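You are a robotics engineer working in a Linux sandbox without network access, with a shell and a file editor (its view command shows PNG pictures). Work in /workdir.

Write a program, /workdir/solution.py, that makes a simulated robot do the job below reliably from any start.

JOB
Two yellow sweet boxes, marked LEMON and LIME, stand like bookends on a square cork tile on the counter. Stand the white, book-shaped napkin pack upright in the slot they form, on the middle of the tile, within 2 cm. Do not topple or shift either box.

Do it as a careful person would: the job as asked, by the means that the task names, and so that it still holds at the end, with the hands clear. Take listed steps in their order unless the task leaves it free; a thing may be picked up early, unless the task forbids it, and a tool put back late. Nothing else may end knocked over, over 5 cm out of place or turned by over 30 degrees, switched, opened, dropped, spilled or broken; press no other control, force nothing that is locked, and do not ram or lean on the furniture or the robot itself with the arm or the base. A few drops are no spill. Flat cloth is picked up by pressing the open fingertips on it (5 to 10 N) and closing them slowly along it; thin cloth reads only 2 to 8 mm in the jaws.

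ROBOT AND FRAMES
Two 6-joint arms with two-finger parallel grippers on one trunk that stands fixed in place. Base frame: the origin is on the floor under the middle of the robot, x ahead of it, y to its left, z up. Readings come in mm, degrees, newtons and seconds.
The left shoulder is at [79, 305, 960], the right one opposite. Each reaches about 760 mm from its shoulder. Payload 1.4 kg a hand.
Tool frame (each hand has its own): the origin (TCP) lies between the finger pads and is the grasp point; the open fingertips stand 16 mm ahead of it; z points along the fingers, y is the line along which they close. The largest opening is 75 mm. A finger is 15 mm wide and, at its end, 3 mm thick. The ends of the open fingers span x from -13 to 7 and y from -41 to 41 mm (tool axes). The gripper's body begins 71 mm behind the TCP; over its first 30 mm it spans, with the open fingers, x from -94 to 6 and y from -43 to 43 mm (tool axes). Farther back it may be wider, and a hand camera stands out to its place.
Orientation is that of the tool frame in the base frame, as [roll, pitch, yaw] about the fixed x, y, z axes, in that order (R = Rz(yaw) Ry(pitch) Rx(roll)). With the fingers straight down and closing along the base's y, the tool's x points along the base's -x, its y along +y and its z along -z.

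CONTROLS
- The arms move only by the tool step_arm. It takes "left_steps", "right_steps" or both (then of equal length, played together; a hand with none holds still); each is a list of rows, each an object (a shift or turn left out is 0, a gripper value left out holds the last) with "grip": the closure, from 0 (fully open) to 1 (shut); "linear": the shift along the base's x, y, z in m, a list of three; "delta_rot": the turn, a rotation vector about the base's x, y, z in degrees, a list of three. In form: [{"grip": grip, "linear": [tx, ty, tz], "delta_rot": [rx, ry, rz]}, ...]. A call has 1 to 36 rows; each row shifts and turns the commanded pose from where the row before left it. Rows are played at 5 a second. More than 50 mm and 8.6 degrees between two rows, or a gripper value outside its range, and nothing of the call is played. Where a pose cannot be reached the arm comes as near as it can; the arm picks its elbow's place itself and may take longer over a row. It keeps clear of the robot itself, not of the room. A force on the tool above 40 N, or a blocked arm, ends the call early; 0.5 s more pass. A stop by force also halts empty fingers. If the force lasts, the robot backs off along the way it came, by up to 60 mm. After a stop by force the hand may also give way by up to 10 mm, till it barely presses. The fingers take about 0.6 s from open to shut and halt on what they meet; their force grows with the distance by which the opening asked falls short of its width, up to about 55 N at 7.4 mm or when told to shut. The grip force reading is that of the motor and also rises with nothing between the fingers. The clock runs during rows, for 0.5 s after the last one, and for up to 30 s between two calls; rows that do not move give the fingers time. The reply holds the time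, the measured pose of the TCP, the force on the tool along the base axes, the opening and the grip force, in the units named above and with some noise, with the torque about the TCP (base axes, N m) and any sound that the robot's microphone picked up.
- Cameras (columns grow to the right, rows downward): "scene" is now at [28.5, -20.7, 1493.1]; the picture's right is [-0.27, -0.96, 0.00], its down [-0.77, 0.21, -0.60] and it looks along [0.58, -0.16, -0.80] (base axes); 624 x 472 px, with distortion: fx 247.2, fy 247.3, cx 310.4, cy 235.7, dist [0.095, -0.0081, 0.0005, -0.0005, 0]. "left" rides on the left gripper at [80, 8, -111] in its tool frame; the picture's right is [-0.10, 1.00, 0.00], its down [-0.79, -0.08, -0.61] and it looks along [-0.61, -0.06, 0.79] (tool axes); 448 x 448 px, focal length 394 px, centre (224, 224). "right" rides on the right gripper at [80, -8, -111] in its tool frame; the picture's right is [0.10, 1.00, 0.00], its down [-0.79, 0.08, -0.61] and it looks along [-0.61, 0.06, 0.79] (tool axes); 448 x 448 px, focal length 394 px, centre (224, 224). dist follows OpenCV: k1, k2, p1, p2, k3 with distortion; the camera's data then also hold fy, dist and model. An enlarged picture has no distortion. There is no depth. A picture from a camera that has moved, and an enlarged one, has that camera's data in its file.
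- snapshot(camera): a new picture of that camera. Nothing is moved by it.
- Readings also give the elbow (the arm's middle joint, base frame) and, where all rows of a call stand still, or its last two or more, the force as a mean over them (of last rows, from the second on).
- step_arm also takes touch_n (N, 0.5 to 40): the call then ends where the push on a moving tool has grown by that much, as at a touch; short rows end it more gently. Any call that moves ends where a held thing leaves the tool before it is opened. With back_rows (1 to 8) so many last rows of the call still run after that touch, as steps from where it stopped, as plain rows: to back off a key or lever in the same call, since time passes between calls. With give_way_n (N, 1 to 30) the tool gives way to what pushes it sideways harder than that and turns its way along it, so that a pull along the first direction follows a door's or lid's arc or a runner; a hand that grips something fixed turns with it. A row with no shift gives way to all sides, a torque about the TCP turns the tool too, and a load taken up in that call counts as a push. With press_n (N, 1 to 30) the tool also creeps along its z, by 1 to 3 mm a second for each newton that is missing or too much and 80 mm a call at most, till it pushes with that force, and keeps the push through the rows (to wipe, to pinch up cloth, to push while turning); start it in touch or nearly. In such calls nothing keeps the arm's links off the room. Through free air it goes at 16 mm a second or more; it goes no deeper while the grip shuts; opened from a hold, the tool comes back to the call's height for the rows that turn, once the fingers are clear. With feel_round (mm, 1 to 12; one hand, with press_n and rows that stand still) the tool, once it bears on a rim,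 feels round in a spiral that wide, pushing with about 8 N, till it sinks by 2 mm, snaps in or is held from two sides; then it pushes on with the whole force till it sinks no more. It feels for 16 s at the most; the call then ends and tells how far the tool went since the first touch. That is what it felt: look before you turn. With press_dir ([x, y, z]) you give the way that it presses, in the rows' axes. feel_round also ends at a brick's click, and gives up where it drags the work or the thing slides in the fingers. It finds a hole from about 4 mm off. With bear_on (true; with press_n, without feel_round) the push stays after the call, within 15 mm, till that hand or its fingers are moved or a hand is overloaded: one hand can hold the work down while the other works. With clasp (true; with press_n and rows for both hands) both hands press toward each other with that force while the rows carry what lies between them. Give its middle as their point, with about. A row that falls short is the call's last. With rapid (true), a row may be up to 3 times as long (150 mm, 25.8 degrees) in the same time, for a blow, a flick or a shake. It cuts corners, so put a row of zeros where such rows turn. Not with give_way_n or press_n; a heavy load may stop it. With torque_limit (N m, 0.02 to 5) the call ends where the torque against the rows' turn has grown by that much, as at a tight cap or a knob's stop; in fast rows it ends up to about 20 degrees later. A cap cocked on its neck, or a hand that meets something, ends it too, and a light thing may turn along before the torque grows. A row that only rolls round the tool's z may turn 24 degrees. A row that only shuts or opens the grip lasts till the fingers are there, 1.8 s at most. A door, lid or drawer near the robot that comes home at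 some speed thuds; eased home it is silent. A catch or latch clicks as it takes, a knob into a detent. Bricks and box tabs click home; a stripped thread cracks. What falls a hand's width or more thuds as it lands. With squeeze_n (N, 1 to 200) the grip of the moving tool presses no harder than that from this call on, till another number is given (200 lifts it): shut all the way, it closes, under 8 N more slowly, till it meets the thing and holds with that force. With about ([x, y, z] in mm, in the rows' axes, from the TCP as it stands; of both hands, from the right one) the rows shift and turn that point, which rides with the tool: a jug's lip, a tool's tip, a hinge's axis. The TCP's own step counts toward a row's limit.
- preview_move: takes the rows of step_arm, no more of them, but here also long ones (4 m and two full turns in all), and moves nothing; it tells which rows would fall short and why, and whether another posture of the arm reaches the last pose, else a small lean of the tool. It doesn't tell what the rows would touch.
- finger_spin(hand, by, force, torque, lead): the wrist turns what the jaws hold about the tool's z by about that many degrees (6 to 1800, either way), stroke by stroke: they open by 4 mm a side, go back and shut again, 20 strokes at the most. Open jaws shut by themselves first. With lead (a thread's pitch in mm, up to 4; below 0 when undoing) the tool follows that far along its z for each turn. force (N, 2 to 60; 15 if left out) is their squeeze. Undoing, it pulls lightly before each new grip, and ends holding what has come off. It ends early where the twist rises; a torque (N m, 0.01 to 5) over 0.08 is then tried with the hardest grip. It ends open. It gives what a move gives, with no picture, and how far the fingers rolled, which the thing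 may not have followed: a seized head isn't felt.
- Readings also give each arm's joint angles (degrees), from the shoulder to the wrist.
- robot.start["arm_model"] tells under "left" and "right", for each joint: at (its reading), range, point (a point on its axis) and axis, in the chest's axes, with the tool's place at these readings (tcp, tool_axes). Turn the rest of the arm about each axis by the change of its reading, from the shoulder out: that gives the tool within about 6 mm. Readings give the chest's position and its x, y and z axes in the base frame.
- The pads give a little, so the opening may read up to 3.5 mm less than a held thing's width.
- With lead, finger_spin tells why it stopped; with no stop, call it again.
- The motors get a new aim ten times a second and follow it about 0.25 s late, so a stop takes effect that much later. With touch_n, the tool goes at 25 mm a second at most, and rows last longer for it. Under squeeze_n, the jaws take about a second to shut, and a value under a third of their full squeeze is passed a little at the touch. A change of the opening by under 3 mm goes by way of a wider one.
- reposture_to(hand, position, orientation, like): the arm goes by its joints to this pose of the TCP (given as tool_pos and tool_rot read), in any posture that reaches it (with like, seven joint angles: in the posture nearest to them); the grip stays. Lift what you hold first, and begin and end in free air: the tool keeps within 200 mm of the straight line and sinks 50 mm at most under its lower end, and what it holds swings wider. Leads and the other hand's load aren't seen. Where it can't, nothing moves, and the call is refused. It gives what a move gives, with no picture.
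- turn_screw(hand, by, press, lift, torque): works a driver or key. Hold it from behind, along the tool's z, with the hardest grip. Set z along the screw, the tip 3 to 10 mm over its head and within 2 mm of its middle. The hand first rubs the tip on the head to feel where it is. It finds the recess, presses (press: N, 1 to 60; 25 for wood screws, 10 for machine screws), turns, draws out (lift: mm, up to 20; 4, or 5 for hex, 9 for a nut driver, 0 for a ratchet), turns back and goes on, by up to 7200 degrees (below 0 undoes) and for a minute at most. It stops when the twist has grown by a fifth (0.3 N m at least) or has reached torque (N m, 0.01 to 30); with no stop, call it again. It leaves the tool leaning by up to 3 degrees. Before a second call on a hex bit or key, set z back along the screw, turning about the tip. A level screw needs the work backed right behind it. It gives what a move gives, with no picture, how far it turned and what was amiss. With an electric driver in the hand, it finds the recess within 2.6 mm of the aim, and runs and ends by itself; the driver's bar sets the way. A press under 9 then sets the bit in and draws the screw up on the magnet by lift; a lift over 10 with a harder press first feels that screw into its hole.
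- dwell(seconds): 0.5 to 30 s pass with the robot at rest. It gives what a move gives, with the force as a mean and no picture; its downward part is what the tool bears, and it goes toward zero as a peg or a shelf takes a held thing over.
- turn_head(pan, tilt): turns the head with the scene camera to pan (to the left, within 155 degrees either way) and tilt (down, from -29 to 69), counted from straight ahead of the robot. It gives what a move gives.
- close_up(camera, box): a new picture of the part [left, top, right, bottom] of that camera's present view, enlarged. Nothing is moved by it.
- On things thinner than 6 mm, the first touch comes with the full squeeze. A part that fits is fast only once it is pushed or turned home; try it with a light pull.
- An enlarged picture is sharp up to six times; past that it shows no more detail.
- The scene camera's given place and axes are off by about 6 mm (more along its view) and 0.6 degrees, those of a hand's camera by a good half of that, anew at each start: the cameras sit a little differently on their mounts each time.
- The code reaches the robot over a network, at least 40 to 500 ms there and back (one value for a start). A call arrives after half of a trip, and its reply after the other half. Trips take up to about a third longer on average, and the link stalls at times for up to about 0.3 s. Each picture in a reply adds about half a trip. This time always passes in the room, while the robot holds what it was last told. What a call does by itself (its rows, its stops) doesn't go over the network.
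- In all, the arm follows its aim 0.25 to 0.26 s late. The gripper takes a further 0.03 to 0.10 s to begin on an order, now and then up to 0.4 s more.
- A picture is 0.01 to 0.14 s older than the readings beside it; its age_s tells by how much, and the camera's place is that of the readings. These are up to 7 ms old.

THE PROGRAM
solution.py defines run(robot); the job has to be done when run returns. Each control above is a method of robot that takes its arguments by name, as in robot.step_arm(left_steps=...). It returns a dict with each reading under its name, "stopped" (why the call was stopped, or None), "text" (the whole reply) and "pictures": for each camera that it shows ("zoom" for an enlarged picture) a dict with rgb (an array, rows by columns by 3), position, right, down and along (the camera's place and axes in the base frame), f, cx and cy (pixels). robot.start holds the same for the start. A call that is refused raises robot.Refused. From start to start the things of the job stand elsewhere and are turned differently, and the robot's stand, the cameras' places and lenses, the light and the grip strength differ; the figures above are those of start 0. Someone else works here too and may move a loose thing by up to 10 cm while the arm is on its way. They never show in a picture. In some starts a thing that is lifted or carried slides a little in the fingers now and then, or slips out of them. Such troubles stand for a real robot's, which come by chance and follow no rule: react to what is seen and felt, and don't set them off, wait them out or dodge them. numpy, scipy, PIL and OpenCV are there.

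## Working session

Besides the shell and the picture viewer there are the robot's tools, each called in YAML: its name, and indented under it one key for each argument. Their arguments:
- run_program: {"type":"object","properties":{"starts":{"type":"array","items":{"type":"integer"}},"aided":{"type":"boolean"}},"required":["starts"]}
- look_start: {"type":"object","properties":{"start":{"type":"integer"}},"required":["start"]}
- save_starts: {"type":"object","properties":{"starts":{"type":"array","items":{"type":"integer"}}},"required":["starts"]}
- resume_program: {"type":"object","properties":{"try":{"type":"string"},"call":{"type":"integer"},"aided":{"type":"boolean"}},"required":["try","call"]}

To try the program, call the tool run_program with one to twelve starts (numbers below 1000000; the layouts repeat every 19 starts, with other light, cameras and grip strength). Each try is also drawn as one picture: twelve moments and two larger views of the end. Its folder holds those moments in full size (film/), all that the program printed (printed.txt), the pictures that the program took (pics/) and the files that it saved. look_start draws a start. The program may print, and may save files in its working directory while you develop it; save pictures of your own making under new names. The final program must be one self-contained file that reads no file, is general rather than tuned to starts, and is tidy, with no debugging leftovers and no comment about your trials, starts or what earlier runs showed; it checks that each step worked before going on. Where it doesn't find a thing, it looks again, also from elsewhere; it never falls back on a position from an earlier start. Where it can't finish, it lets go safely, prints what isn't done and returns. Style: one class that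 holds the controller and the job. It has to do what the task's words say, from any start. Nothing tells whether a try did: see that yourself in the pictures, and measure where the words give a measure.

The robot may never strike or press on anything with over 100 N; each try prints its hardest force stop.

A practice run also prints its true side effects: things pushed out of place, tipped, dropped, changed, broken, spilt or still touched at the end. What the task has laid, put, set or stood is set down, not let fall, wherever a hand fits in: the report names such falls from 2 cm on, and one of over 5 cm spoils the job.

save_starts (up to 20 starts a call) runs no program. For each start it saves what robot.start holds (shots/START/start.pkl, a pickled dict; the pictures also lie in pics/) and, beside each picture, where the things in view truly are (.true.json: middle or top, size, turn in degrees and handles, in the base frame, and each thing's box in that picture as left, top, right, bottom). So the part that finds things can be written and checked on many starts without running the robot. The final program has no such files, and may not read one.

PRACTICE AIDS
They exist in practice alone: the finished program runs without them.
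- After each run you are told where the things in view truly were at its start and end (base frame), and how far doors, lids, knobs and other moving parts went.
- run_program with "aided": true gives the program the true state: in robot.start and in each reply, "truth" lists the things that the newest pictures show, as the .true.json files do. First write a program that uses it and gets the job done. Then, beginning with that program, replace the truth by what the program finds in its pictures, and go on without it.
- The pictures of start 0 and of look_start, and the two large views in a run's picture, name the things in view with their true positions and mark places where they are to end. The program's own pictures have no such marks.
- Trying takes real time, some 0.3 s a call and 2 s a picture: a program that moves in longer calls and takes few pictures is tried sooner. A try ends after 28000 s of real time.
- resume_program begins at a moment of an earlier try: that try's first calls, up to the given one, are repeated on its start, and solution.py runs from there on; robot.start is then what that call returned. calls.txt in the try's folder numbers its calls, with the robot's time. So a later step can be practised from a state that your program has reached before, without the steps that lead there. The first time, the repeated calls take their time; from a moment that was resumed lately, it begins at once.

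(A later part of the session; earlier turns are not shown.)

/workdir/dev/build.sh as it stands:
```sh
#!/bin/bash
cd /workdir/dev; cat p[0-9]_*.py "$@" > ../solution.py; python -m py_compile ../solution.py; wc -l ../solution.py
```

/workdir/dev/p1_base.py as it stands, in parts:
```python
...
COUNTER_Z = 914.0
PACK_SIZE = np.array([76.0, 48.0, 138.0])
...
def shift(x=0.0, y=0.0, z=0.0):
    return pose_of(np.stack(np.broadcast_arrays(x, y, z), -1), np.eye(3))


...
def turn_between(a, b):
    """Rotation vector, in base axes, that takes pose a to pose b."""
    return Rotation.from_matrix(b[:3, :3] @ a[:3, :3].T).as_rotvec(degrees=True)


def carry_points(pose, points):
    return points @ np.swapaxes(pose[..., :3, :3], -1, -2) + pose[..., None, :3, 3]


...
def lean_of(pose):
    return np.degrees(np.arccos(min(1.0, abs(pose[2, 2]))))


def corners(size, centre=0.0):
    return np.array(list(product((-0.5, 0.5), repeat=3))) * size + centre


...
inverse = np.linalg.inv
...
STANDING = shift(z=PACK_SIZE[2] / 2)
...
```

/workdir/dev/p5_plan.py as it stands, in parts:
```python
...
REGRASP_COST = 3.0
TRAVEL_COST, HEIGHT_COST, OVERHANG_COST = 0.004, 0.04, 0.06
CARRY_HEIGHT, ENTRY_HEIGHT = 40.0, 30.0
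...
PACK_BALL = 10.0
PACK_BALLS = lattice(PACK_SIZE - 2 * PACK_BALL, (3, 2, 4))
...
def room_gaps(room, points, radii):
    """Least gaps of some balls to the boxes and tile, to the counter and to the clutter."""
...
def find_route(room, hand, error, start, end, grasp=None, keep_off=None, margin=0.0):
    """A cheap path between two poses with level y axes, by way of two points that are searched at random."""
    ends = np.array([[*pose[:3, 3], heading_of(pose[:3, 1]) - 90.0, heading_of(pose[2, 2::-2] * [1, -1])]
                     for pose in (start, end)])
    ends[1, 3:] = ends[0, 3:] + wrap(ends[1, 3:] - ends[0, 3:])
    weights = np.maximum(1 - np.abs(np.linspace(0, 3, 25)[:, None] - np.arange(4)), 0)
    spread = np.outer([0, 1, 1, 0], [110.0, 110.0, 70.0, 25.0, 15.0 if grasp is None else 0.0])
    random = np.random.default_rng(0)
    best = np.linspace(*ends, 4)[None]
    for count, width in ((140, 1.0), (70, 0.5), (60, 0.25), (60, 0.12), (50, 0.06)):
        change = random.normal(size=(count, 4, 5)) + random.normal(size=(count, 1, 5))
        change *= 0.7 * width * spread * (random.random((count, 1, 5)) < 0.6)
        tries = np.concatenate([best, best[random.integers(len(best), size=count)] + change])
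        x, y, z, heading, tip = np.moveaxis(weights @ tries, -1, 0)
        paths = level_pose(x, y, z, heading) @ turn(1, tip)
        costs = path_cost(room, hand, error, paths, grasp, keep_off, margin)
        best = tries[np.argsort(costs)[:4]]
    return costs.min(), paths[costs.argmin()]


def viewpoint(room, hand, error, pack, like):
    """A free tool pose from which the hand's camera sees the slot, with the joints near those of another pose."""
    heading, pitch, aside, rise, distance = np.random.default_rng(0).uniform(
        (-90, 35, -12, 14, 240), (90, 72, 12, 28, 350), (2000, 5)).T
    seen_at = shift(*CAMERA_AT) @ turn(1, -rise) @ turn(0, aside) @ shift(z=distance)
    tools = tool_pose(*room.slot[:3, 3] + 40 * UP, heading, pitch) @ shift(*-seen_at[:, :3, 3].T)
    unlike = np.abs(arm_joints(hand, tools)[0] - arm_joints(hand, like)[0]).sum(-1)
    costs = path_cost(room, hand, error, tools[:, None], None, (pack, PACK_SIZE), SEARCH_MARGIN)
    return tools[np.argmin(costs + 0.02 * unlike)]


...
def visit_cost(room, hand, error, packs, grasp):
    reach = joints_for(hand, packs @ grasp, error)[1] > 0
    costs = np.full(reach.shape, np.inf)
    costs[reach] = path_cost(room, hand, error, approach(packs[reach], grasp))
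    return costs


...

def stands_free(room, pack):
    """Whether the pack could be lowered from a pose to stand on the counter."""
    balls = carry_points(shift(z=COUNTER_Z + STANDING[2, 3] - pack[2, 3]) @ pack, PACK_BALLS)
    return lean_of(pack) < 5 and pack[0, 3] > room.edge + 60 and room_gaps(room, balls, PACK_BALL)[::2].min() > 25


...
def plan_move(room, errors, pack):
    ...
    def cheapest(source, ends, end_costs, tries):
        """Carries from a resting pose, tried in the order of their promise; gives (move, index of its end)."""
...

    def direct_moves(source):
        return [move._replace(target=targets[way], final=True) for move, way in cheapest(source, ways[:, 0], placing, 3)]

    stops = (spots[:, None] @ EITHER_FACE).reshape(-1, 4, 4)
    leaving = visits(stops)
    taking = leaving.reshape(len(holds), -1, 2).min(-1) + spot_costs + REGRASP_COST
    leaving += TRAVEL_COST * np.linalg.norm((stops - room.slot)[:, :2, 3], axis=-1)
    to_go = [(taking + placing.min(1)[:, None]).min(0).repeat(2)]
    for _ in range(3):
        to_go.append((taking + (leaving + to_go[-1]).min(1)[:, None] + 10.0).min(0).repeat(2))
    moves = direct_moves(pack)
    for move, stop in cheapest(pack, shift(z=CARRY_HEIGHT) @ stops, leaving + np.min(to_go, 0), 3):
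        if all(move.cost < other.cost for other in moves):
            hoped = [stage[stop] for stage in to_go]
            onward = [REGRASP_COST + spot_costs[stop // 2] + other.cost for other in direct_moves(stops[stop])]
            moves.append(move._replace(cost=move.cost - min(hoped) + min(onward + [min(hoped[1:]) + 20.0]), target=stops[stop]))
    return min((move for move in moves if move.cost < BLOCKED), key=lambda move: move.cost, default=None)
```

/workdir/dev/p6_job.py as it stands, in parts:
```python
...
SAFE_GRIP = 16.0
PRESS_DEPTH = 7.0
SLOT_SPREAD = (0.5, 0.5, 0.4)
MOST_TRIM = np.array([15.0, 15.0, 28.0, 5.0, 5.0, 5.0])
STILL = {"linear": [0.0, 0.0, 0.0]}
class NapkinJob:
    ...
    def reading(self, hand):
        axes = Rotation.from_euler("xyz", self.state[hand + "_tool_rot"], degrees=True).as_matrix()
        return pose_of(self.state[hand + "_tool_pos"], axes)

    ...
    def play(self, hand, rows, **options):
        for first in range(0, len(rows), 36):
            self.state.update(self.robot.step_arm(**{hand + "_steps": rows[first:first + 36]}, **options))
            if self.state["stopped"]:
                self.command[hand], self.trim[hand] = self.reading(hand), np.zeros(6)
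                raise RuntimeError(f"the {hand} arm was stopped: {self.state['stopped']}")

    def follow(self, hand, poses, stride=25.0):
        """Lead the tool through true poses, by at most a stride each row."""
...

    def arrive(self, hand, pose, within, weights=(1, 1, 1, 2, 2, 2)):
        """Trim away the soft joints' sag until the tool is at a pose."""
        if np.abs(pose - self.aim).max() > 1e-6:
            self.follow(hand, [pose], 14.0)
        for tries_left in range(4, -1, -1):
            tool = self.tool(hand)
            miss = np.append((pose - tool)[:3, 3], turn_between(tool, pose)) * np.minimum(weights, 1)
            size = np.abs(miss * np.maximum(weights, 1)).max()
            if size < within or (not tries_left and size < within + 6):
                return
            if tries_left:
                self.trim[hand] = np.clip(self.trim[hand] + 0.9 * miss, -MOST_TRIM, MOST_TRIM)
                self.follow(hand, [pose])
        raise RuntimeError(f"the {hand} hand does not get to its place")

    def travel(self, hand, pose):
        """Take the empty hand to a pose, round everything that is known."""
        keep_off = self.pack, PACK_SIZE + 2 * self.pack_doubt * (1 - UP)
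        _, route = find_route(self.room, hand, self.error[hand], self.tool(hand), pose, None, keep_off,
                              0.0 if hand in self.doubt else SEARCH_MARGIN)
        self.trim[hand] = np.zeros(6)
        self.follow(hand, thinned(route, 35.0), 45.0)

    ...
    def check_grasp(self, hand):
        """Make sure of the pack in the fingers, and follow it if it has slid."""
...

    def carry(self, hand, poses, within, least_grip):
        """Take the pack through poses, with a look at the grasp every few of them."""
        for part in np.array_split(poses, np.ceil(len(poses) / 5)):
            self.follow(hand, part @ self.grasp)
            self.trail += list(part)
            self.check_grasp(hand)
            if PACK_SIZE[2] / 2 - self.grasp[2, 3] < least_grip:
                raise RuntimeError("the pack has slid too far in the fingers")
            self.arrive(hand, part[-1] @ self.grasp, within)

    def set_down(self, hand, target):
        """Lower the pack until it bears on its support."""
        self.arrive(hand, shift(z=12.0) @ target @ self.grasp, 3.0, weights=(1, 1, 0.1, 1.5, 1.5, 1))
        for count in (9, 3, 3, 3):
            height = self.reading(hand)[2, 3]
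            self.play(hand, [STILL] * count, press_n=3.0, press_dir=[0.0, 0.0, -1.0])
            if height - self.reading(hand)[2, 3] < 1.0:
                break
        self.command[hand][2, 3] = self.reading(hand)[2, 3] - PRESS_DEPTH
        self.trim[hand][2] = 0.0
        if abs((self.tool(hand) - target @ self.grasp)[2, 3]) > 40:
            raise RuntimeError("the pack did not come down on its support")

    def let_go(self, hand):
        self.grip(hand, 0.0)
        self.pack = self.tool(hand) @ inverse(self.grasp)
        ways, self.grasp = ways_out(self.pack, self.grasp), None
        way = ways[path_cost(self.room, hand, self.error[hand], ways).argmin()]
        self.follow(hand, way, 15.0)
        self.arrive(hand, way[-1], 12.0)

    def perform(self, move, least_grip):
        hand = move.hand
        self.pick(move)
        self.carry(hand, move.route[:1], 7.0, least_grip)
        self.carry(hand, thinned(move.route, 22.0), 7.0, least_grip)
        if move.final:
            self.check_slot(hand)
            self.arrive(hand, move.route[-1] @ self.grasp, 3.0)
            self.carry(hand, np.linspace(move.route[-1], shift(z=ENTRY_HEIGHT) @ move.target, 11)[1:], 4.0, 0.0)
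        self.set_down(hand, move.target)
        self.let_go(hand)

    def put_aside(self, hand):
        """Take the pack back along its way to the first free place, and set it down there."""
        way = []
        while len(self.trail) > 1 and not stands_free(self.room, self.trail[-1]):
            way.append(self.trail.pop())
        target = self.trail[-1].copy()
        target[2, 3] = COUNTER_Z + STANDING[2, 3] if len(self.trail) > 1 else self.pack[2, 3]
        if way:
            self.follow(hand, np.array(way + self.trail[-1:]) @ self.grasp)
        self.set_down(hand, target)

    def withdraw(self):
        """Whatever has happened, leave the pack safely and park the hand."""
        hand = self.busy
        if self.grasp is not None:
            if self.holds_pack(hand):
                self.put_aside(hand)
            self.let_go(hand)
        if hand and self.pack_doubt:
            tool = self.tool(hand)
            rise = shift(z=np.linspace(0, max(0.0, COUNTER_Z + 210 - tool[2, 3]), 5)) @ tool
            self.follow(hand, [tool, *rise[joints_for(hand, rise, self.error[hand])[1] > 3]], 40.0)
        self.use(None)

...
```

```bash
cd /workdir/dev && python - <<'E'
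s=open('p5_plan.py').read()
s=s.replace("0.004, 0.04, 0.06","0.004, 0.06, 0.08")
s=s.replace("((140, 1.0), (70, 0.5), (60, 0.25), (60, 0.12), (50, 0.06))","((220, 1.0), (110, 0.5), (80, 0.25), (60, 0.12), (50, 0.06))")
s=s.replace("[110.0, 110.0, 70.0, 25.0, 15.0 if grasp is None else 0.0]","(110, 110, 70, 25, 15) if grasp is None else (130, 130, 50, 25, 0)")
s=s.replace("best = tries[np.argsort(costs)[:4]]","best = tries[np.argsort(costs)[:count // 20]]")
s=s.replace("(-90, 35, -12, 14, 240), (90, 72, 12, 28, 350)","(-90, 35, -10, 20, 260), (90, 58, 10, 29, 360)").replace("0.02 * unlike","0.03 * unlike")
s=s.replace('''    def direct_moves(source):
        return [move._replace(target=targets[way], final=True) for move, way in cheapest(source, ways[:, 0], placing, 3)]''','''    def direct_moves(source, tries):
        return [move._replace(target=targets[way], final=True)
                for move, way in cheapest(source, ways[:, 0], placing, tries)]''')
s=s.replace("direct_moves(pack)","direct_moves(pack, 6)").replace("direct_moves(stops[stop])","direct_moves(stops[stop], 3)")
s=s.replace('''def stands_free(room, pack):
    """Whether the pack could be lowered from a pose to stand on the counter."""
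    balls = carry_points(shift(z=COUNTER_Z + STANDING[2, 3] - pack[2, 3]) @ pack, PACK_BALLS)
    return lean_of(pack) < 5 and pack[0, 3] > room.edge + 60 and room_gaps(room, balls, PACK_BALL)[::2].min() > 25
''','''def lowered(pack):
    """The pose in which the pack meets the counter straight below."""
    return shift(z=COUNTER_Z - carry_points(pack, corners(PACK_SIZE))[:, 2].min()) @ pack


def can_leave(room, hand, error, pack, grasp):
    """Whether the pack would stand safely in a pose on the counter, and could be taken from there again."""
    gaps = room_gaps(room, carry_points(pack, PACK_BALLS), PACK_BALL)
    return (lean_of(pack) < 5 and pack[0, 3] > room.edge + 60 and gaps[::2].min() > 25
            and visit_cost(room, hand, error, pack[None], grasp)[0] < 8)
''')
open('p5_plan.py','w').write(s)

s=open('p6_job.py').read()
a=s.index("    def arrive("); b=s.index("    def travel(")
s=s[:a]+'''    def arrive(self, hand, pose, within, higher=0.0):
        """Trim away the soft joints' sag until the tool is at a pose; it may stay higher by some more."""
        if np.abs(pose - self.aim).max() > 1e-6:
            self.follow(hand, [pose], 14.0)
        for tries_left in range(4, -1, -1):
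            tool = self.tool(hand)
            miss = np.append((pose - tool)[:3, 3], turn_between(tool, pose))
            miss[2] -= np.clip(miss[2], -higher, 0.0)
            size = np.abs(miss * [1, 1, 1, 1.6, 1.6, 1.6]).max()
            if size < within or (not tries_left and size < within + 6):
                return
            if tries_left:
                self.trim[hand] = np.clip(self.trim[hand] + 0.9 * miss, -MOST_TRIM, MOST_TRIM)
                self.follow(hand, [pose])
        raise RuntimeError(f"the {hand} hand does not get to its place")

'''+s[b:]
s=s.replace("[15.0, 15.0, 28.0, 5.0, 5.0, 5.0]","[15.0, 15.0, 36.0, 6.0, 6.0, 6.0]")
a=s.index("    def carry("); b=s.index("    def let_go(")
s=s[:a]+'''    def carry(self, hand, poses, within, least_grip):
        """Take the pack through poses, with a look at the grasp every few of them."""
        for part in np.array_split(poses, np.ceil(len(poses) / 5)):
            self.trail += list(part)
            self.follow(hand, part @ self.grasp)
            for _ in range(3):
                before = self.grasp
                self.arrive(hand, part[-1] @ self.grasp, within, higher=10.0)
                self.check_grasp(hand)
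                if PACK_SIZE[2] / 2 - self.grasp[2, 3] < least_grip:
                    raise RuntimeError("the pack has slid too far in the fingers")
                if self.grasp is before:
                    break

    def set_down(self, hand, target):
        """Lower the pack until it bears on its support."""
        self.arrive(hand, shift(z=9.0) @ target @ self.grasp, 2.2, higher=40.0)
        for count in (9, 3, 5, 5):
            height = self.reading(hand)[2, 3]
            self.play(hand, [STILL] * count, press_n=2.0, press_dir=[0.0, 0.0, -1.0])
            if height - self.reading(hand)[2, 3] < 1.0:
                break
        self.command[hand][2, 3] = self.reading(hand)[2, 3] - PRESS_DEPTH
        self.trim[hand][2] = 0.0
        if abs((self.tool(hand) - target @ self.grasp)[2, 3]) > 45:
            raise RuntimeError("the pack did not come down on its support")

'''+s[b:]
a=s.index("    def put_aside("); b=s.index("    def withdraw(")
s=s[:a]+'''    def put_aside(self, hand):
        """Take the pack back along its way to the first good place, and set it down there."""
        held = self.tool(hand) @ inverse(self.grasp)
        here = np.linalg.norm((self.trail - held)[:, :3, 3] * [1, 1, 0.3], axis=-1).argmin()
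        back = next((index for index in range(here, 0, -1)
                     if can_leave(self.room, hand, self.error[hand], lowered(self.trail[index]), self.grasp)), 0)
        if back < here:
            self.follow(hand, np.array(self.trail[back:here + 1])[::-1] @ self.grasp)
        self.set_down(hand, lowered(self.trail[back]) if back else self.pack)

'''+s[b:]
s=s.replace("self.arrive(hand, move.route[-1] @ self.grasp, 3.0)","self.arrive(hand, move.route[-1] @ self.grasp, 3.0, higher=10.0)")
s=s.replace("self.arrive(hand, way[-1], 12.0)","self.arrive(hand, way[-1], 12.0, higher=20.0)").replace("PRESS_DEPTH = 7.0","PRESS_DEPTH = 4.0")
open('p6_job.py','w').write(s)
E
python t_plan.py | sed 's/  */ /g' & python mock.py | cut -c1-300 | sed 's/room [^|]*//g' > /tmp/m.txt; wait; cat /tmp/m.txt; ./build.sh devlog.py
```

```text
0 14.6 l p65 FINAL hd -40 skew 0 near room 34 zmax 46 xmin 13 2.9s
1 18.9 l p50 stage [487. 80. 983.] hd 15 room 47 zmax 40 xmin 190 5.5s | 11.2 r p55 FINAL hd -28 skew 0 far room 41 zmax 46 xmin 190 2.9s
2 18.5 l p50 stage [507. 80. 983.] hd 15 room 41 zmax 40 xmin 160 5.3s | 10.8 r p55 FINAL hd -8 skew 0 far room 56 zmax 46 xmin 160 3.0s
3 23.1 l p50 stage [487. 80. 983.] hd 15 room 47 zmax 40 xmin 190 5.6s | 15.3 r p55 FINAL hd 57 skew -6 far room 37 zmax 46 xmin 190 3.2s
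4 16.8 r p60 FINAL hd 41 skew 0 near room 34 zmax 46 xmin 81 3.9s
5 10.7 r p50 FINAL hd 62 skew 0 far room 48 zmax 46 xmin 111 3.0s
6 20.9 l p50 stage [477. 160. 983.] hd 30 room 41 zmax 40 xmin 130 5.5s | 12.9 r p60 FINAL hd 50 skew 0 near room 48 zmax 46 xmin 44 3.0s
7 19.7 l p50 stage [477. 160. 983.] hd 30 room 41 zmax 40 xmin 130 5.9s | 11.6 r p60 FINAL hd 28 skew 0 far room 57 zmax 49 xmin 130 3.1s
8 12.5 l p80 FINAL hd -55 skew 0 near room 21 zmax 46 xmin 216 3.1s
9 26.6 r p65 FINAL hd 51 skew 0 far room 45 zmax 75 xmin 70 5.3s
10 21.0 l p50 stage [497. 200. 983.] hd 30 room 47 zmax 40 xmin 93 5.5s | 13.1 r p70 FINAL hd 60 skew 0 near room 31 zmax 46 xmin 57 2.8s
11 11.2 r p55 FINAL hd -19 skew 0 far room 56 zmax 46 xmin 95 3.0s
12 30.0 r p70 FINAL hd -16 skew 90 near room 35 zmax 46 xmin 116 3.1s
13 9.3 r p60 FINAL hd -25 skew 0 near room 49 zmax 46 xmin 43 2.9s
14 19.2 l p45 stage [457. 160. 983.] hd 30 room 35 zmax 40 xmin 160 5.7s | 10.9 r p55 FINAL hd 20 skew 0 far room 49 zmax 46 xmin 160 3.1s
15 31.2 r p65 FINAL hd -8 skew -90 far room 45 zmax 46 xmin 148 3.2s
16 9.5 l p65 FINAL hd -52 skew 0 near room 29 zmax 46 xmin 71 2.9s
17 19.8 l p55 stage [577. 80. 983.] hd 15 room 27 zmax 40 xmin 130 3.7s | 11.5 r p70 FINAL hd 7 skew 0 near room 62 zmax 46 xmin 44 3.0s
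18 17.8 l p65 FINAL hd -45 skew 0 near room 26 zmax 46 xmin 1 5.6s
2 |  18.5 l p50 stage [507.  80. 983.] hd 15 | Looking again: the pack is not where it was. |  18.4 l p50 stage [507.  80. 983.] hd 15 | Looking again: the pack has slid too far in the fingers. |  18.4 l p50 stage [507.  80. 983.] hd 15 
4 |  16.8 r p60 FINAL hd 41 skew 0 near | Looking again: the right arm was stopped: force. |  18.2 r p65 FINAL hd 35 skew -6 near | Done: the pack stands 3 mm from the middle of the tile. | 67 | [17. 49. 35. 19.]
15 |  31.2 r p65 FINAL hd -8 skew -90 far | Done: the pack stands 3 mm from the middle of the tile. | 38 | [30. 49. 44. 19.]
1138 ../solution.py
```

run_program:
  starts: [95,100,101,103,104,106,107,113]
  aided: true

```text
start 95: the program ran to its end; ended at 79 s after 51 calls; force stops 0; side effects: none; picture: runs/009_start95/film.png
truly, at the start (base frame, mm): napkin pack middle [434.0, 139.0, 983.0], turned -180.0 degrees; cork tile magnet middle [465.0, -178.0, 922.0], turned 50.0 degrees; sweet box middle [416.0, -222.0, 965.0], turned -40.0 degrees; sweet box middle [504.0, -132.0, 965.0], turned -40.0 degrees; door release button middle [474.0, -446.0, 956.0], slid to -0.0 (shut 0.0, open 5.0); melt key middle [453.0, -448.0, 1064.0], slid to -0.0 (shut 0.0, open 2.0); thirty second key middle [474.0, -448.0, 1050.0], slid to -0.0 (shut 0.0, open 2.0); one key middle [495.0, -448.0, 1030.0], slid to -0.0 (shut 0.0, open 2.0); veg key middle [453.0, -448.0, 1078.0], slid to -0.0 (shut 0.0, open 2.0); soften key middle [474.0, -448.0, 1064.0], slid to -0.0 (shut 0.0, open 2.0); ten second key middle [495.0, -448.0, 1050.0], slid to -0.0 (shut 0.0, open 2.0); pizza key middle [453.0, -448.0, 1092.0], slid to -0.0 (shut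 0.0, open 2.0); plate key middle [474.0, -448.0, 1078.0], slid to -0.0 (shut 0.0, open 2.0); reheat key middle [495.0, -448.0, 1064.0], slid to -0.0 (shut 0.0, open 2.0); potato key middle [474.0, -448.0, 1092.0], slid to -0.0 (shut 0.0, open 2.0); drink key middle [495.0, -448.0, 1078.0], slid to -0.0 (shut 0.0, open 2.0)
truly, at the end (base frame, mm): napkin pack middle [468.0, -182.0, 999.0], turned 140.0 degrees; cork tile magnet middle [465.0, -178.0, 922.0], turned 50.0 degrees; sweet box middle [416.0, -222.0, 965.0], turned -40.0 degrees; sweet box middle [504.0, -132.0, 965.0], turned -40.0 degrees; one minute key middle [453.0, -448.0, 1050.0], slid to -0.0 (shut 0.0, open 2.0); three key middle [452.0, -448.0, 1030.0], slid to -0.0 (shut 0.0, open 2.0); melt key middle [453.0, -448.0, 1064.0], slid to -0.0 (shut 0.0, open 2.0); six key middle [452.0, -448.0, 1016.0], slid to -0.0 (shut 0.0, open 2.0); veg key middle [453.0, -448.0, 1078.0], slid to -0.0 (shut 0.0, open 2.0); nine key middle [452.0, -448.0, 1000.0], slid to -0.0 (shut 0.0, open 2.0); pizza key middle [453.0, -448.0, 1092.0], slid to -0.0 (shut 0.0, open 2.0); start key middle [452.0, -448.0, 985.0], slid to -0.0 (shut 0.0, open 2.0); thirty second key middle [474.0, -448.0, 1050.0], slid to -0.0 (shut 0.0, open 2.0); two key middle [474.0, -448.0, 1030.0], slid to -0.0 (shut 0.0, open 2.0); soften key middle [474.0, -448.0, 1064.0], slid to -0.0 (shut 0.0, open 2.0); five key middle [473.0, -448.0, 1016.0], slid to -0.0 (shut 0.0, open 2.0)
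truly, parts that move: door release button slides from 0 (shut) to 5 (open) mm: -0 at the start, -0 to -0 on the way, -0 at the end; melt key slides from 0 (shut) to 2 (open) mm: -0 at the start, -0 to -0 on the way, -0 at the end; thirty second key slides from 0 (shut) to 2 (open) mm: -0 at the start, -0 to -0 on the way, -0 at the end; one key slides from 0 (shut) to 2 (open) mm: -0 at the start, -0 to -0 on the way, -0 at the end; veg key slides from 0 (shut) to 2 (open) mm: -0 at the start, -0 to -0 on the way, -0 at the end; soften key slides from 0 (shut) to 2 (open) mm: -0 at the start, -0 to -0 on the way, -0 at the end; ten second key slides from 0 (shut) to 2 (open) mm: -0 at the start, -0 to -0 on the way, -0 at the end; pizza key slides from 0 (shut) to 2 (open) mm: -0 at the start, -0 to -0 on the way, -0 at the end
Done: the pack stands 8 mm from the middle of the tile.

start 100: the program ran to its end; ended at 79 s after 47 calls; force stops 0; side effects: none; picture: runs/009_start100/film.png
truly, at the start (base frame, mm): napkin pack middle [458.0, 7.0, 983.0], turned -180.0 degrees; cork tile magnet middle [443.0, -137.0, 922.0], turned 152.0 degrees; sweet box middle [496.0, -175.0, 965.0], turned 62.0 degrees; sweet box middle [390.0, -109.0, 965.0], turned 62.0 degrees; melt key middle [453.0, -498.0, 1064.0], slid to -0.0 (shut 0.0, open 2.0); veg key middle [453.0, -498.0, 1078.0], slid to -0.0 (shut 0.0, open 2.0); pizza key middle [453.0, -498.0, 1092.0], slid to -0.0 (shut 0.0, open 2.0); corner cupboard door middle [404.0, -547.0, 512.0], turned to 0.0 degrees (shut 0.0, open 108.0); top kitchen chest drawer middle [594.0, 54.0, 784.0], slid to 0.0 (shut 0.0, open 455.0)
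truly, at the end (base frame, mm): napkin pack middle [448.0, -142.0, 999.0], turned -119.0 degrees; cork tile magnet middle [443.0, -137.0, 922.0], turned 152.0 degrees; sweet box middle [497.0, -175.0, 965.0], turned 62.0 degrees; sweet box middle [392.0, -109.0, 965.0], turned 60.0 degrees; one minute key middle [453.0, -498.0, 1050.0], slid to -0.0 (shut 0.0, open 2.0); three key middle [452.0, -498.0, 1030.0], slid to -0.0 (shut 0.0, open 2.0); melt key middle [453.0, -498.0, 1064.0], slid to -0.0 (shut 0.0, open 2.0); six key middle [452.0, -498.0, 1016.0], slid to -0.0 (shut 0.0, open 2.0); veg key middle [453.0, -498.0, 1078.0], slid to -0.0 (shut 0.0, open 2.0); nine key middle [452.0, -498.0, 1000.0], slid to -0.0 (shut 0.0, open 2.0); pizza key middle [453.0, -498.0, 1092.0], slid to -0.0 (shut 0.0, open 2.0); start key middle [452.0, -498.0, 985.0], slid to -0.0 (shut 0.0, open 2.0); thirty second key middle [474.0, -498.0, 1050.0], slid to -0.0 (shut 0.0, open 2.0); two key middle [474.0, -498.0, 1030.0], slid to -0.0 (shut 0.0, open 2.0); soften key middle [474.0, -498.0, 1064.0], slid to -0.0 (shut 0.0, open 2.0); five key middle [473.0, -498.0, 1016.0], slid to -0.0 (shut 0.0, open 2.0)
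truly, parts that move: melt key slides from 0 (shut) to 2 (open) mm: -0 at the start, -0 to -0 on the way, -0 at the end; veg key slides from 0 (shut) to 2 (open) mm: -0 at the start, -0 to -0 on the way, -0 at the end; pizza key slides from 0 (shut) to 2 (open) mm: -0 at the start, -0 to -0 on the way, -0 at the end; corner cupboard door turns from 0 (shut) to 108 (open) degrees: 0 at the start, 0 to 0 on the way, 0 at the end; top kitchen chest drawer slides from 0 (shut) to 455 (open) mm: 0 at the start, 0 to 0 on the way, 0 at the end; one minute key slides from 0 (shut) to 2 (open) mm: -0 at the start, -0 to -0 on the way, -0 at the end; start key slides from 0 (shut) to 2 (open) mm: -0 at the start, -0 to -0 on the way, -0 at the end; thirty second key slides from 0 (shut) to 2 (open) mm: -0 at the start, -0 to -0 on the way, -0 at the end
Done: the pack stands 7 mm from the middle of the tile.

start 101: the program ran to its end; ended at 109 s after 79 calls; force stops 0; side effects: none; picture: runs/009_start101/film.png
truly, at the start (base frame, mm): napkin pack middle [534.0, 263.0, 983.0], turned -180.0 degrees; cork tile magnet middle [563.0, -84.0, 922.0], turned 140.0 degrees; sweet box middle [607.0, -133.0, 965.0], turned 50.0 degrees; sweet box middle [517.0, -45.0, 965.0], turned 50.0 degrees; three key middle [452.0, -398.0, 1030.0], slid to -0.0 (shut 0.0, open 2.0); six key middle [452.0, -398.0, 1016.0], slid to -0.0 (shut 0.0, open 2.0); one minute key middle [453.0, -398.0, 1050.0], slid to -0.0 (shut 0.0, open 2.0); melt key middle [453.0, -398.0, 1064.0], slid to -0.0 (shut 0.0, open 2.0); veg key middle [453.0, -398.0, 1078.0], slid to -0.0 (shut 0.0, open 2.0); start key middle [452.0, -398.0, 985.0], slid to -0.0 (shut 0.0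, open 2.0); pizza key middle [453.0, -398.0, 1092.0], slid to -0.0 (shut 0.0, open 2.0); five key middle [473.0, -398.0, 1016.0], slid to -0.0 (shut 0.0, open 2.0); thirty second key middle [474.0, -398.0, 1050.0], slid to -0.0 (shut 0.0, open 2.0); soften key middle [474.0, -398.0, 1064.0], slid to -0.0 (shut 0.0, open 2.0); plate key middle [474.0, -398.0, 1078.0], slid to -0.0 (shut 0.0, open 2.0); potato key middle [474.0, -398.0, 1092.0], slid to -0.0 (shut 0.0, open 2.0)
truly, at the end (base frame, mm): napkin pack middle [571.0, -87.0, 999.0], turned -131.0 degrees; cork tile magnet middle [563.0, -84.0, 922.0], turned 140.0 degrees; sweet box middle [607.0, -133.0, 965.0], turned 50.0 degrees; sweet box middle [517.0, -45.0, 965.0], turned 50.0 degrees; one minute key middle [453.0, -398.0, 1050.0], slid to -0.0 (shut 0.0, open 2.0); three key middle [452.0, -398.0, 1030.0], slid to -0.0 (shut 0.0, open 2.0); melt key middle [453.0, -398.0, 1064.0], slid to -0.0 (shut 0.0, open 2.0); six key middle [452.0, -398.0, 1016.0], slid to -0.0 (shut 0.0, open 2.0); veg key middle [453.0, -398.0, 1078.0], slid to -0.0 (shut 0.0, open 2.0); nine key middle [452.0, -398.0, 1000.0], slid to -0.0 (shut 0.0, open 2.0); pizza key middle [453.0, -398.0, 1092.0], slid to -0.0 (shut 0.0, open 2.0); start key middle [452.0, -398.0, 985.0], slid to -0.0 (shut 0.0, open 2.0); thirty second key middle [474.0, -398.0, 1050.0], slid to -0.0 (shut 0.0, open 2.0); two key middle [474.0, -398.0, 1030.0], slid to -0.0 (shut 0.0, open 2.0); soften key middle [474.0, -398.0, 1064.0], slid to -0.0 (shut 0.0, open 2.0); five key middle [473.0, -398.0, 1016.0], slid to -0.0 (shut 0.0, open 2.0)
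truly, parts that move: three key slides from 0 (shut) to 2 (open) mm: -0 at the start, -0 to -0 on the way, -0 at the end; six key slides from 0 (shut) to 2 (open) mm: -0 at the start, -0 to -0 on the way, -0 at the end; one minute key slides from 0 (shut) to 2 (open) mm: -0 at the start, -0 to -0 on the way, -0 at the end; melt key slides from 0 (shut) to 2 (open) mm: -0 at the start, -0 to -0 on the way, -0 at the end; veg key slides from 0 (shut) to 2 (open) mm: -0 at the start, -0 to -0 on the way, -0 at the end; start key slides from 0 (shut) to 2 (open) mm: -0 at the start, -0 to -0 on the way, -0 at the end; pizza key slides from 0 (shut) to 2 (open) mm: -0 at the start, -0 to -0 on the way, -0 at the end; five key slides from 0 (shut) to 2 (open) mm: -0 at the start, -0 to -0 on the way, -0 at the end
Done: the pack stands 10 mm from the middle of the tile.

start 103: the program ran to its end; ended at 99 s after 76 calls; force stops 0; side effects: none; picture: runs/009_start103/film.png
truly, at the start (base frame, mm): napkin pack middle [593.0, 106.0, 983.0], turned -180.0 degrees; cork tile magnet middle [653.0, -49.0, 922.0], turned -145.0 degrees; sweet box middle [711.0, -19.0, 965.0], turned 125.0 degrees; sweet box middle [604.0, -84.0, 965.0], turned 125.0 degrees; door release button middle [474.0, -346.0, 956.0], slid to -0.0 (shut 0.0, open 5.0); microwave middle [659.0, -519.0, 1049.0], turned -180.0 degrees; top kitchen chest drawer middle [594.0, 204.0, 784.0], slid to 0.0 (shut 0.0, open 455.0); poppy picture middle [-99.0, -740.0, 1070.0], turned 180.0 degrees; harbour picture middle [363.0, -737.0, 1355.0], turned 180.0 degrees
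truly, at the end (base frame, mm): napkin pack middle [659.0, -47.0, 999.0], turned 124.0 degrees; cork tile magnet middle [653.0, -49.0, 922.0], turned -145.0 degrees; sweet box middle [711.0, -19.0, 965.0], turned 125.0 degrees; sweet box middle [604.0, -84.0, 965.0], turned 125.0 degrees; one minute key middle [453.0, -348.0, 1050.0], slid to -0.0 (shut 0.0, open 2.0); three key middle [452.0, -348.0, 1030.0], slid to -0.0 (shut 0.0, open 2.0); melt key middle [453.0, -348.0, 1064.0], slid to -0.0 (shut 0.0, open 2.0); six key middle [452.0, -348.0, 1016.0], slid to -0.0 (shut 0.0, open 2.0); veg key middle [453.0, -348.0, 1078.0], slid to -0.0 (shut 0.0, open 2.0); nine key middle [452.0, -348.0, 1000.0], slid to -0.0 (shut 0.0, open 2.0); pizza key middle [453.0, -348.0, 1092.0], slid to -0.0 (shut 0.0, open 2.0); start key middle [452.0, -348.0, 985.0], slid to -0.0 (shut 0.0, open 2.0); two key middle [474.0, -348.0, 1030.0], slid to -0.0 (shut 0.0, open 2.0); door release button middle [474.0, -346.0, 956.0], slid to -0.0 (shut 0.0, open 5.0); microwave middle [659.0, -519.0, 1049.0], turned -180.0 degrees
truly, parts that move: door release button slides from 0 (shut) to 5 (open) mm: -0 at the start, -0 to -0 on the way, -0 at the end; top kitchen chest drawer slides from 0 (shut) to 455 (open) mm: 0 at the start, 0 to 0 on the way, 0 at the end; microwave door turns from 0 (shut) to 100 (open) degrees: -0 at the start, -0 to -0 on the way, -0 at the end; second kitchen chest drawer slides from 0 (shut) to 455 (open) mm: 0 at the start, 0 to 0 on the way, 0 at the end; one minute key slides from 0 (shut) to 2 (open) mm: -0 at the start, -0 to -0 on the way, -0 at the end; three key slides from 0 (shut) to 2 (open) mm: -0 at the start, -0 to -0 on the way, -0 at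 the end; melt key slides from 0 (shut) to 2 (open) mm: -0 at the start, -0 to -0 on the way, -0 at the end; six key slides from 0 (shut) to 2 (open) mm: -0 at the start, -0 to -0 on the way, -0 at the end
Done: the pack stands 9 mm from the middle of the tile.

start 104: the program ran to its end; ended at 73 s after 49 calls; force stops 0; side effects: none; picture: runs/009_start104/film.png
truly, at the start (base frame, mm): napkin pack middle [517.0, 112.0, 983.0], turned -180.0 degrees; cork tile magnet middle [572.0, -164.0, 922.0], turned 141.0 degrees; sweet box middle [617.0, -211.0, 965.0], turned 51.0 degrees; sweet box middle [525.0, -127.0, 965.0], turned 51.0 degrees; door release button middle [574.0, -346.0, 956.0], slid to -0.0 (shut 0.0, open 5.0); top kitchen chest drawer middle [694.0, 204.0, 784.0], slid to 0.0 (shut 0.0, open 455.0); second kitchen chest drawer middle [694.0, 204.0, 640.0], slid to 0.0 (shut 0.0, open 455.0); corner cupboard door middle [504.0, -397.0, 512.0], turned to 0.0 degrees (shut 0.0, open 108.0)
truly, at the end (base frame, mm): napkin pack middle [581.0, -161.0, 999.0], turned -129.0 degrees; cork tile magnet middle [572.0, -164.0, 922.0], turned 141.0 degrees; sweet box middle [618.0, -211.0, 965.0], turned 51.0 degrees; sweet box middle [525.0, -127.0, 965.0], turned 51.0 degrees; three key middle [552.0, -348.0, 1030.0], slid to -0.0 (shut 0.0, open 2.0); one minute key middle [553.0, -348.0, 1050.0], slid to -0.0 (shut 0.0, open 2.0); six key middle [552.0, -348.0, 1016.0], slid to -0.0 (shut 0.0, open 2.0); melt key middle [553.0, -348.0, 1064.0], slid to -0.0 (shut 0.0, open 2.0); nine key middle [552.0, -348.0, 1000.0], slid to -0.0 (shut 0.0, open 2.0); veg key middle [553.0, -348.0, 1078.0], slid to -0.0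 (shut 0.0, open 2.0); start key middle [552.0, -348.0, 985.0], slid to -0.0 (shut 0.0, open 2.0); pizza key middle [553.0, -348.0, 1092.0], slid to -0.0 (shut 0.0, open 2.0); two key middle [574.0, -348.0, 1030.0], slid to -0.0 (shut 0.0, open 2.0); thirty second key middle [574.0, -348.0, 1050.0], slid to -0.0 (shut 0.0, open 2.0); five key middle [573.0, -348.0, 1016.0], slid to -0.0 (shut 0.0, open 2.0); soften key middle [574.0, -348.0, 1064.0], slid to -0.0 (shut 0.0, open 2.0)
truly, parts that move: door release button slides from 0 (shut) to 5 (open) mm: -0 at the start, -0 to -0 on the way, -0 at the end; top kitchen chest drawer slides from 0 (shut) to 455 (open) mm: 0 at the start, 0 to 0 on the way, 0 at the end; second kitchen chest drawer slides from 0 (shut) to 455 (open) mm: 0 at the start, 0 to 0 on the way, 0 at the end; corner cupboard door turns from 0 (shut) to 108 (open) degrees: 0 at the start, 0 to 0 on the way, 0 at the end; three key slides from 0 (shut) to 2 (open) mm: -0 at the start, -0 to -0 on the way, -0 at the end; one minute key slides from 0 (shut) to 2 (open) mm: -0 at the start, -0 to -0 on the way, -0 at the end; six key slides from 0 (shut) to 2 (open) mm: -0 at the start, -0 to -0 on the way, -0 at the end; melt key slides from 0 (shut) to 2 (open) mm: -0 at the start, -0 to -0 on the way, -0 at the end
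Done: the pack stands 10 mm from the middle of the tile.

start 106: the program ran to its end; ended at 67 s after 49 calls; force stops 0; side effects: none; picture: runs/009_start106/film.png
truly, at the start (base frame, mm): napkin pack middle [442.0, 6.0, 983.0], turned -180.0 degrees; cork tile magnet middle [458.0, -237.0, 922.0], turned -109.0 degrees; sweet box middle [487.0, -178.0, 965.0], turned 161.0 degrees; sweet box middle [438.0, -294.0, 965.0], turned 161.0 degrees; melt key middle [453.0, -448.0, 1064.0], slid to -0.0 (shut 0.0, open 2.0); thirty second key middle [474.0, -448.0, 1050.0], slid to -0.0 (shut 0.0, open 2.0); veg key middle [453.0, -448.0, 1078.0], slid to -0.0 (shut 0.0, open 2.0); pizza key middle [453.0, -448.0, 1092.0], slid to -0.0 (shut 0.0, open 2.0); plate key middle [474.0, -448.0, 1078.0], slid to -0.0 (shut 0.0, open 2.0); potato key middle [474.0, -448.0, 1092.0], slid to -0.0 (shut 0.0, open 2.0); drink key middle [495.0, -448.0, 1078.0], slid to -0.0 (shut 0.0, open 2.0); popcorn key middle [495.0, -448.0, 1092.0], slid to -0.0 (shut 0.0, open 2.0); top kitchen chest drawer middle [594.0, 104.0, 784.0], slid to 0.0 (shut 0.0, open 455.0); corner cupboard door middle [404.0, -497.0, 512.0], turned to 0.0 degrees (shut 0.0, open 108.0); second kitchen chest drawer middle [594.0, 104.0, 640.0], slid to 0.0 (shut 0.0, open 455.0); microwave middle [659.0, -619.0, 1049.0], turned -180.0 degrees
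truly, at the end (base frame, mm): napkin pack middle [462.0, -229.0, 999.0], turned 160.0 degrees; cork tile magnet middle [458.0, -237.0, 922.0], turned -109.0 degrees; sweet box middle [488.0, -178.0, 965.0], turned 161.0 degrees; sweet box middle [439.0, -294.0, 965.0], turned 161.0 degrees; one minute key middle [453.0, -448.0, 1050.0], slid to -0.0 (shut 0.0, open 2.0); melt key middle [453.0, -448.0, 1064.0], slid to -0.0 (shut 0.0, open 2.0); three key middle [452.0, -448.0, 1030.0], slid to -0.0 (shut 0.0, open 2.0); veg key middle [453.0, -448.0, 1078.0], slid to -0.0 (shut 0.0, open 2.0); six key middle [452.0, -448.0, 1016.0], slid to -0.0 (shut 0.0, open 2.0); pizza key middle [453.0, -448.0, 1092.0], slid to -0.0 (shut 0.0, open 2.0); nine key middle [452.0, -448.0, 1000.0], slid to -0.0 (shut 0.0, open 2.0); start key middle [452.0, -448.0, 985.0], slid to -0.0 (shut 0.0, open 2.0); thirty second key middle [474.0, -448.0, 1050.0], slid to -0.0 (shut 0.0, open 2.0); soften key middle [474.0, -448.0, 1064.0], slid to -0.0 (shut 0.0, open 2.0); two key middle [474.0, -448.0, 1030.0], slid to -0.0 (shut 0.0, open 2.0); plate key middle [474.0, -448.0, 1078.0], slid to -0.0 (shut 0.0, open 2.0)
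truly, parts that move: melt key slides from 0 (shut) to 2 (open) mm: -0 at the start, -0 to -0 on the way, -0 at the end; thirty second key slides from 0 (shut) to 2 (open) mm: -0 at the start, -0 to -0 on the way, -0 at the end; veg key slides from 0 (shut) to 2 (open) mm: -0 at the start, -0 to -0 on the way, -0 at the end; pizza key slides from 0 (shut) to 2 (open) mm: -0 at the start, -0 to -0 on the way, -0 at the end; plate key slides from 0 (shut) to 2 (open) mm: -0 at the start, -0 to -0 on the way, -0 at the end; potato key slides from 0 (shut) to 2 (open) mm: -0 at the start, -0 to -0 on the way, -0 at the end; drink key slides from 0 (shut) to 2 (open) mm: -0 at the start, -0 to -0 on the way, -0 at the end; popcorn key slides from 0 (shut) to 2 (open) mm: -0 at the start, -0 to -0 on the way, -0 at the end
Done: the pack stands 10 mm from the middle of the tile.

start 107: the program ran to its end; ended at 67 s after 54 calls; force stops 0; side effects: none; picture: runs/009_start107/film.png
truly, at the start (base frame, mm): napkin pack middle [542.0, 82.0, 983.0], turned -180.0 degrees; cork tile magnet middle [671.0, -182.0, 922.0], turned 164.0 degrees; sweet box middle [731.0, -208.0, 965.0], turned 74.0 degrees; sweet box middle [613.0, -165.0, 965.0], turned 74.0 degrees; one minute key middle [453.0, -398.0, 1050.0], slid to -0.0 (shut 0.0, open 2.0); melt key middle [453.0, -398.0, 1064.0], slid to -0.0 (shut 0.0, open 2.0); veg key middle [453.0, -398.0, 1078.0], slid to -0.0 (shut 0.0, open 2.0); start key middle [452.0, -398.0, 985.0], slid to -0.0 (shut 0.0, open 2.0); pizza key middle [453.0, -398.0, 1092.0], slid to -0.0 (shut 0.0, open 2.0); soften key middle [474.0, -398.0, 1064.0], slid to -0.0 (shut 0.0, open 2.0); plate key middle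 [474.0, -398.0, 1078.0], slid to -0.0 (shut 0.0, open 2.0); potato key middle [474.0, -398.0, 1092.0], slid to -0.0 (shut 0.0, open 2.0); door release button middle [474.0, -396.0, 956.0], slid to -0.0 (shut 0.0, open 5.0); reheat key middle [495.0, -398.0, 1064.0], slid to -0.0 (shut 0.0, open 2.0); drink key middle [495.0, -398.0, 1078.0], slid to -0.0 (shut 0.0, open 2.0); popcorn key middle [495.0, -398.0, 1092.0], slid to -0.0 (shut 0.0, open 2.0)
truly, at the end (base frame, mm): napkin pack middle [682.0, -182.0, 999.0], turned 164.0 degrees; cork tile magnet middle [671.0, -182.0, 922.0], turned 164.0 degrees; sweet box middle [731.0, -208.0, 965.0], turned 74.0 degrees; sweet box middle [613.0, -165.0, 965.0], turned 74.0 degrees; one minute key middle [453.0, -398.0, 1050.0], slid to -0.0 (shut 0.0, open 2.0); melt key middle [453.0, -398.0, 1064.0], slid to -0.0 (shut 0.0, open 2.0); three key middle [452.0, -398.0, 1030.0], slid to -0.0 (shut 0.0, open 2.0); veg key middle [453.0, -398.0, 1078.0], slid to -0.0 (shut 0.0, open 2.0); six key middle [452.0, -398.0, 1016.0], slid to -0.0 (shut 0.0, open 2.0); pizza key middle [453.0, -398.0, 1092.0], slid to -0.0 (shut 0.0, open 2.0); nine key middle [452.0, -398.0, 1000.0], slid to -0.0 (shut 0.0, open 2.0); start key middle [452.0, -398.0, 985.0], slid to -0.0 (shut 0.0, open 2.0); thirty second key middle [474.0, -398.0, 1050.0], slid to -0.0 (shut 0.0, open 2.0); soften key middle [474.0, -398.0, 1064.0], slid to -0.0 (shut 0.0, open 2.0); two key middle [474.0, -398.0, 1030.0], slid to -0.0 (shut 0.0, open 2.0); plate key middle [474.0, -398.0, 1078.0], slid to -0.0 (shut 0.0, open 2.0)
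truly, parts that move: one minute key slides from 0 (shut) to 2 (open) mm: -0 at the start, -0 to -0 on the way, -0 at the end; melt key slides from 0 (shut) to 2 (open) mm: -0 at the start, -0 to -0 on the way, -0 at the end; veg key slides from 0 (shut) to 2 (open) mm: -0 at the start, -0 to -0 on the way, -0 at the end; start key slides from 0 (shut) to 2 (open) mm: -0 at the start, -0 to -0 on the way, -0 at the end; pizza key slides from 0 (shut) to 2 (open) mm: -0 at the start, -0 to -0 on the way, -0 at the end; soften key slides from 0 (shut) to 2 (open) mm: -0 at the start, -0 to -0 on the way, -0 at the end; plate key slides from 0 (shut) to 2 (open) mm: -0 at the start, -0 to -0 on the way, -0 at the end; potato key slides from 0 (shut) to 2 (open) mm: -0 at the start, -0 to -0 on the way, -0 at the end
Done: the pack stands 13 mm from the middle of the tile.

start 113: the program ran to its end; ended at 73 s after 48 calls; force stops 0; side effects: none; picture: runs/009_start113/film.png
truly, at the start (base frame, mm): napkin pack middle [443.0, 123.0, 983.0], turned -180.0 degrees; cork tile magnet middle [438.0, -226.0, 922.0], turned -135.0 degrees; sweet box middle [490.0, -186.0, 965.0], turned 135.0 degrees; sweet box middle [395.0, -268.0, 965.0], turned 135.0 degrees; one minute key middle [453.0, -498.0, 1050.0], slid to -0.0 (shut 0.0, open 2.0); melt key middle [453.0, -498.0, 1064.0], slid to -0.0 (shut 0.0, open 2.0); thirty second key middle [474.0, -498.0, 1050.0], slid to -0.0 (shut 0.0, open 2.0); veg key middle [453.0, -498.0, 1078.0], slid to -0.0 (shut 0.0, open 2.0); soften key middle [474.0, -498.0, 1064.0], slid to -0.0 (shut 0.0, open 2.0); ten second key middle [495.0, -498.0, 1050.0], slid to -0.0 (shut 0.0, open 2.0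); pizza key middle [453.0, -498.0, 1092.0], slid to -0.0 (shut 0.0, open 2.0); plate key middle [474.0, -498.0, 1078.0], slid to -0.0 (shut 0.0, open 2.0); reheat key middle [495.0, -498.0, 1064.0], slid to -0.0 (shut 0.0, open 2.0); potato key middle [474.0, -498.0, 1092.0], slid to -0.0 (shut 0.0, open 2.0); drink key middle [495.0, -498.0, 1078.0], slid to -0.0 (shut 0.0, open 2.0); popcorn key middle [495.0, -498.0, 1092.0], slid to -0.0 (shut 0.0, open 2.0)
truly, at the end (base frame, mm): napkin pack middle [442.0, -231.0, 999.0], turned 134.0 degrees; cork tile magnet middle [438.0, -226.0, 922.0], turned -135.0 degrees; sweet box middle [491.0, -186.0, 965.0], turned 135.0 degrees; sweet box middle [395.0, -268.0, 965.0], turned 135.0 degrees; one minute key middle [453.0, -498.0, 1050.0], slid to -0.0 (shut 0.0, open 2.0); three key middle [452.0, -498.0, 1030.0], slid to -0.0 (shut 0.0, open 2.0); melt key middle [453.0, -498.0, 1064.0], slid to -0.0 (shut 0.0, open 2.0); six key middle [452.0, -498.0, 1016.0], slid to -0.0 (shut 0.0, open 2.0); veg key middle [453.0, -498.0, 1078.0], slid to -0.0 (shut 0.0, open 2.0); nine key middle [452.0, -498.0, 1000.0], slid to -0.0 (shut 0.0, open 2.0); pizza key middle [453.0, -498.0, 1092.0], slid to -0.0 (shut 0.0, open 2.0); start key middle [452.0, -498.0, 985.0], slid to -0.0 (shut 0.0, open 2.0); thirty second key middle [474.0, -498.0, 1050.0], slid to -0.0 (shut 0.0, open 2.0); two key middle [474.0, -498.0, 1030.0], slid to -0.0 (shut 0.0, open 2.0); soften key middle [474.0, -498.0, 1064.0], slid to -0.0 (shut 0.0, open 2.0); five key middle [473.0, -498.0, 1016.0], slid to -0.0 (shut 0.0, open 2.0)
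truly, parts that move: one minute key slides from 0 (shut) to 2 (open) mm: -0 at the start, -0 to -0 on the way, -0 at the end; melt key slides from 0 (shut) to 2 (open) mm: -0 at the start, -0 to -0 on the way, -0 at the end; thirty second key slides from 0 (shut) to 2 (open) mm: -0 at the start, -0 to -0 on the way, -0 at the end; veg key slides from 0 (shut) to 2 (open) mm: -0 at the start, -0 to -0 on the way, -0 at the end; soften key slides from 0 (shut) to 2 (open) mm: -0 at the start, -0 to -0 on the way, -0 at the end; ten second key slides from 0 (shut) to 2 (open) mm: -0 at the start, -0 to -0 on the way, -0 at the end; pizza key slides from 0 (shut) to 2 (open) mm: -0 at the start, -0 to -0 on the way, -0 at the end; plate key slides from 0 (shut) to 2 (open) mm: -0 at the start, -0 to -0 on the way, -0 at the end
Done: the pack stands 9 mm from the middle of the tile.
```

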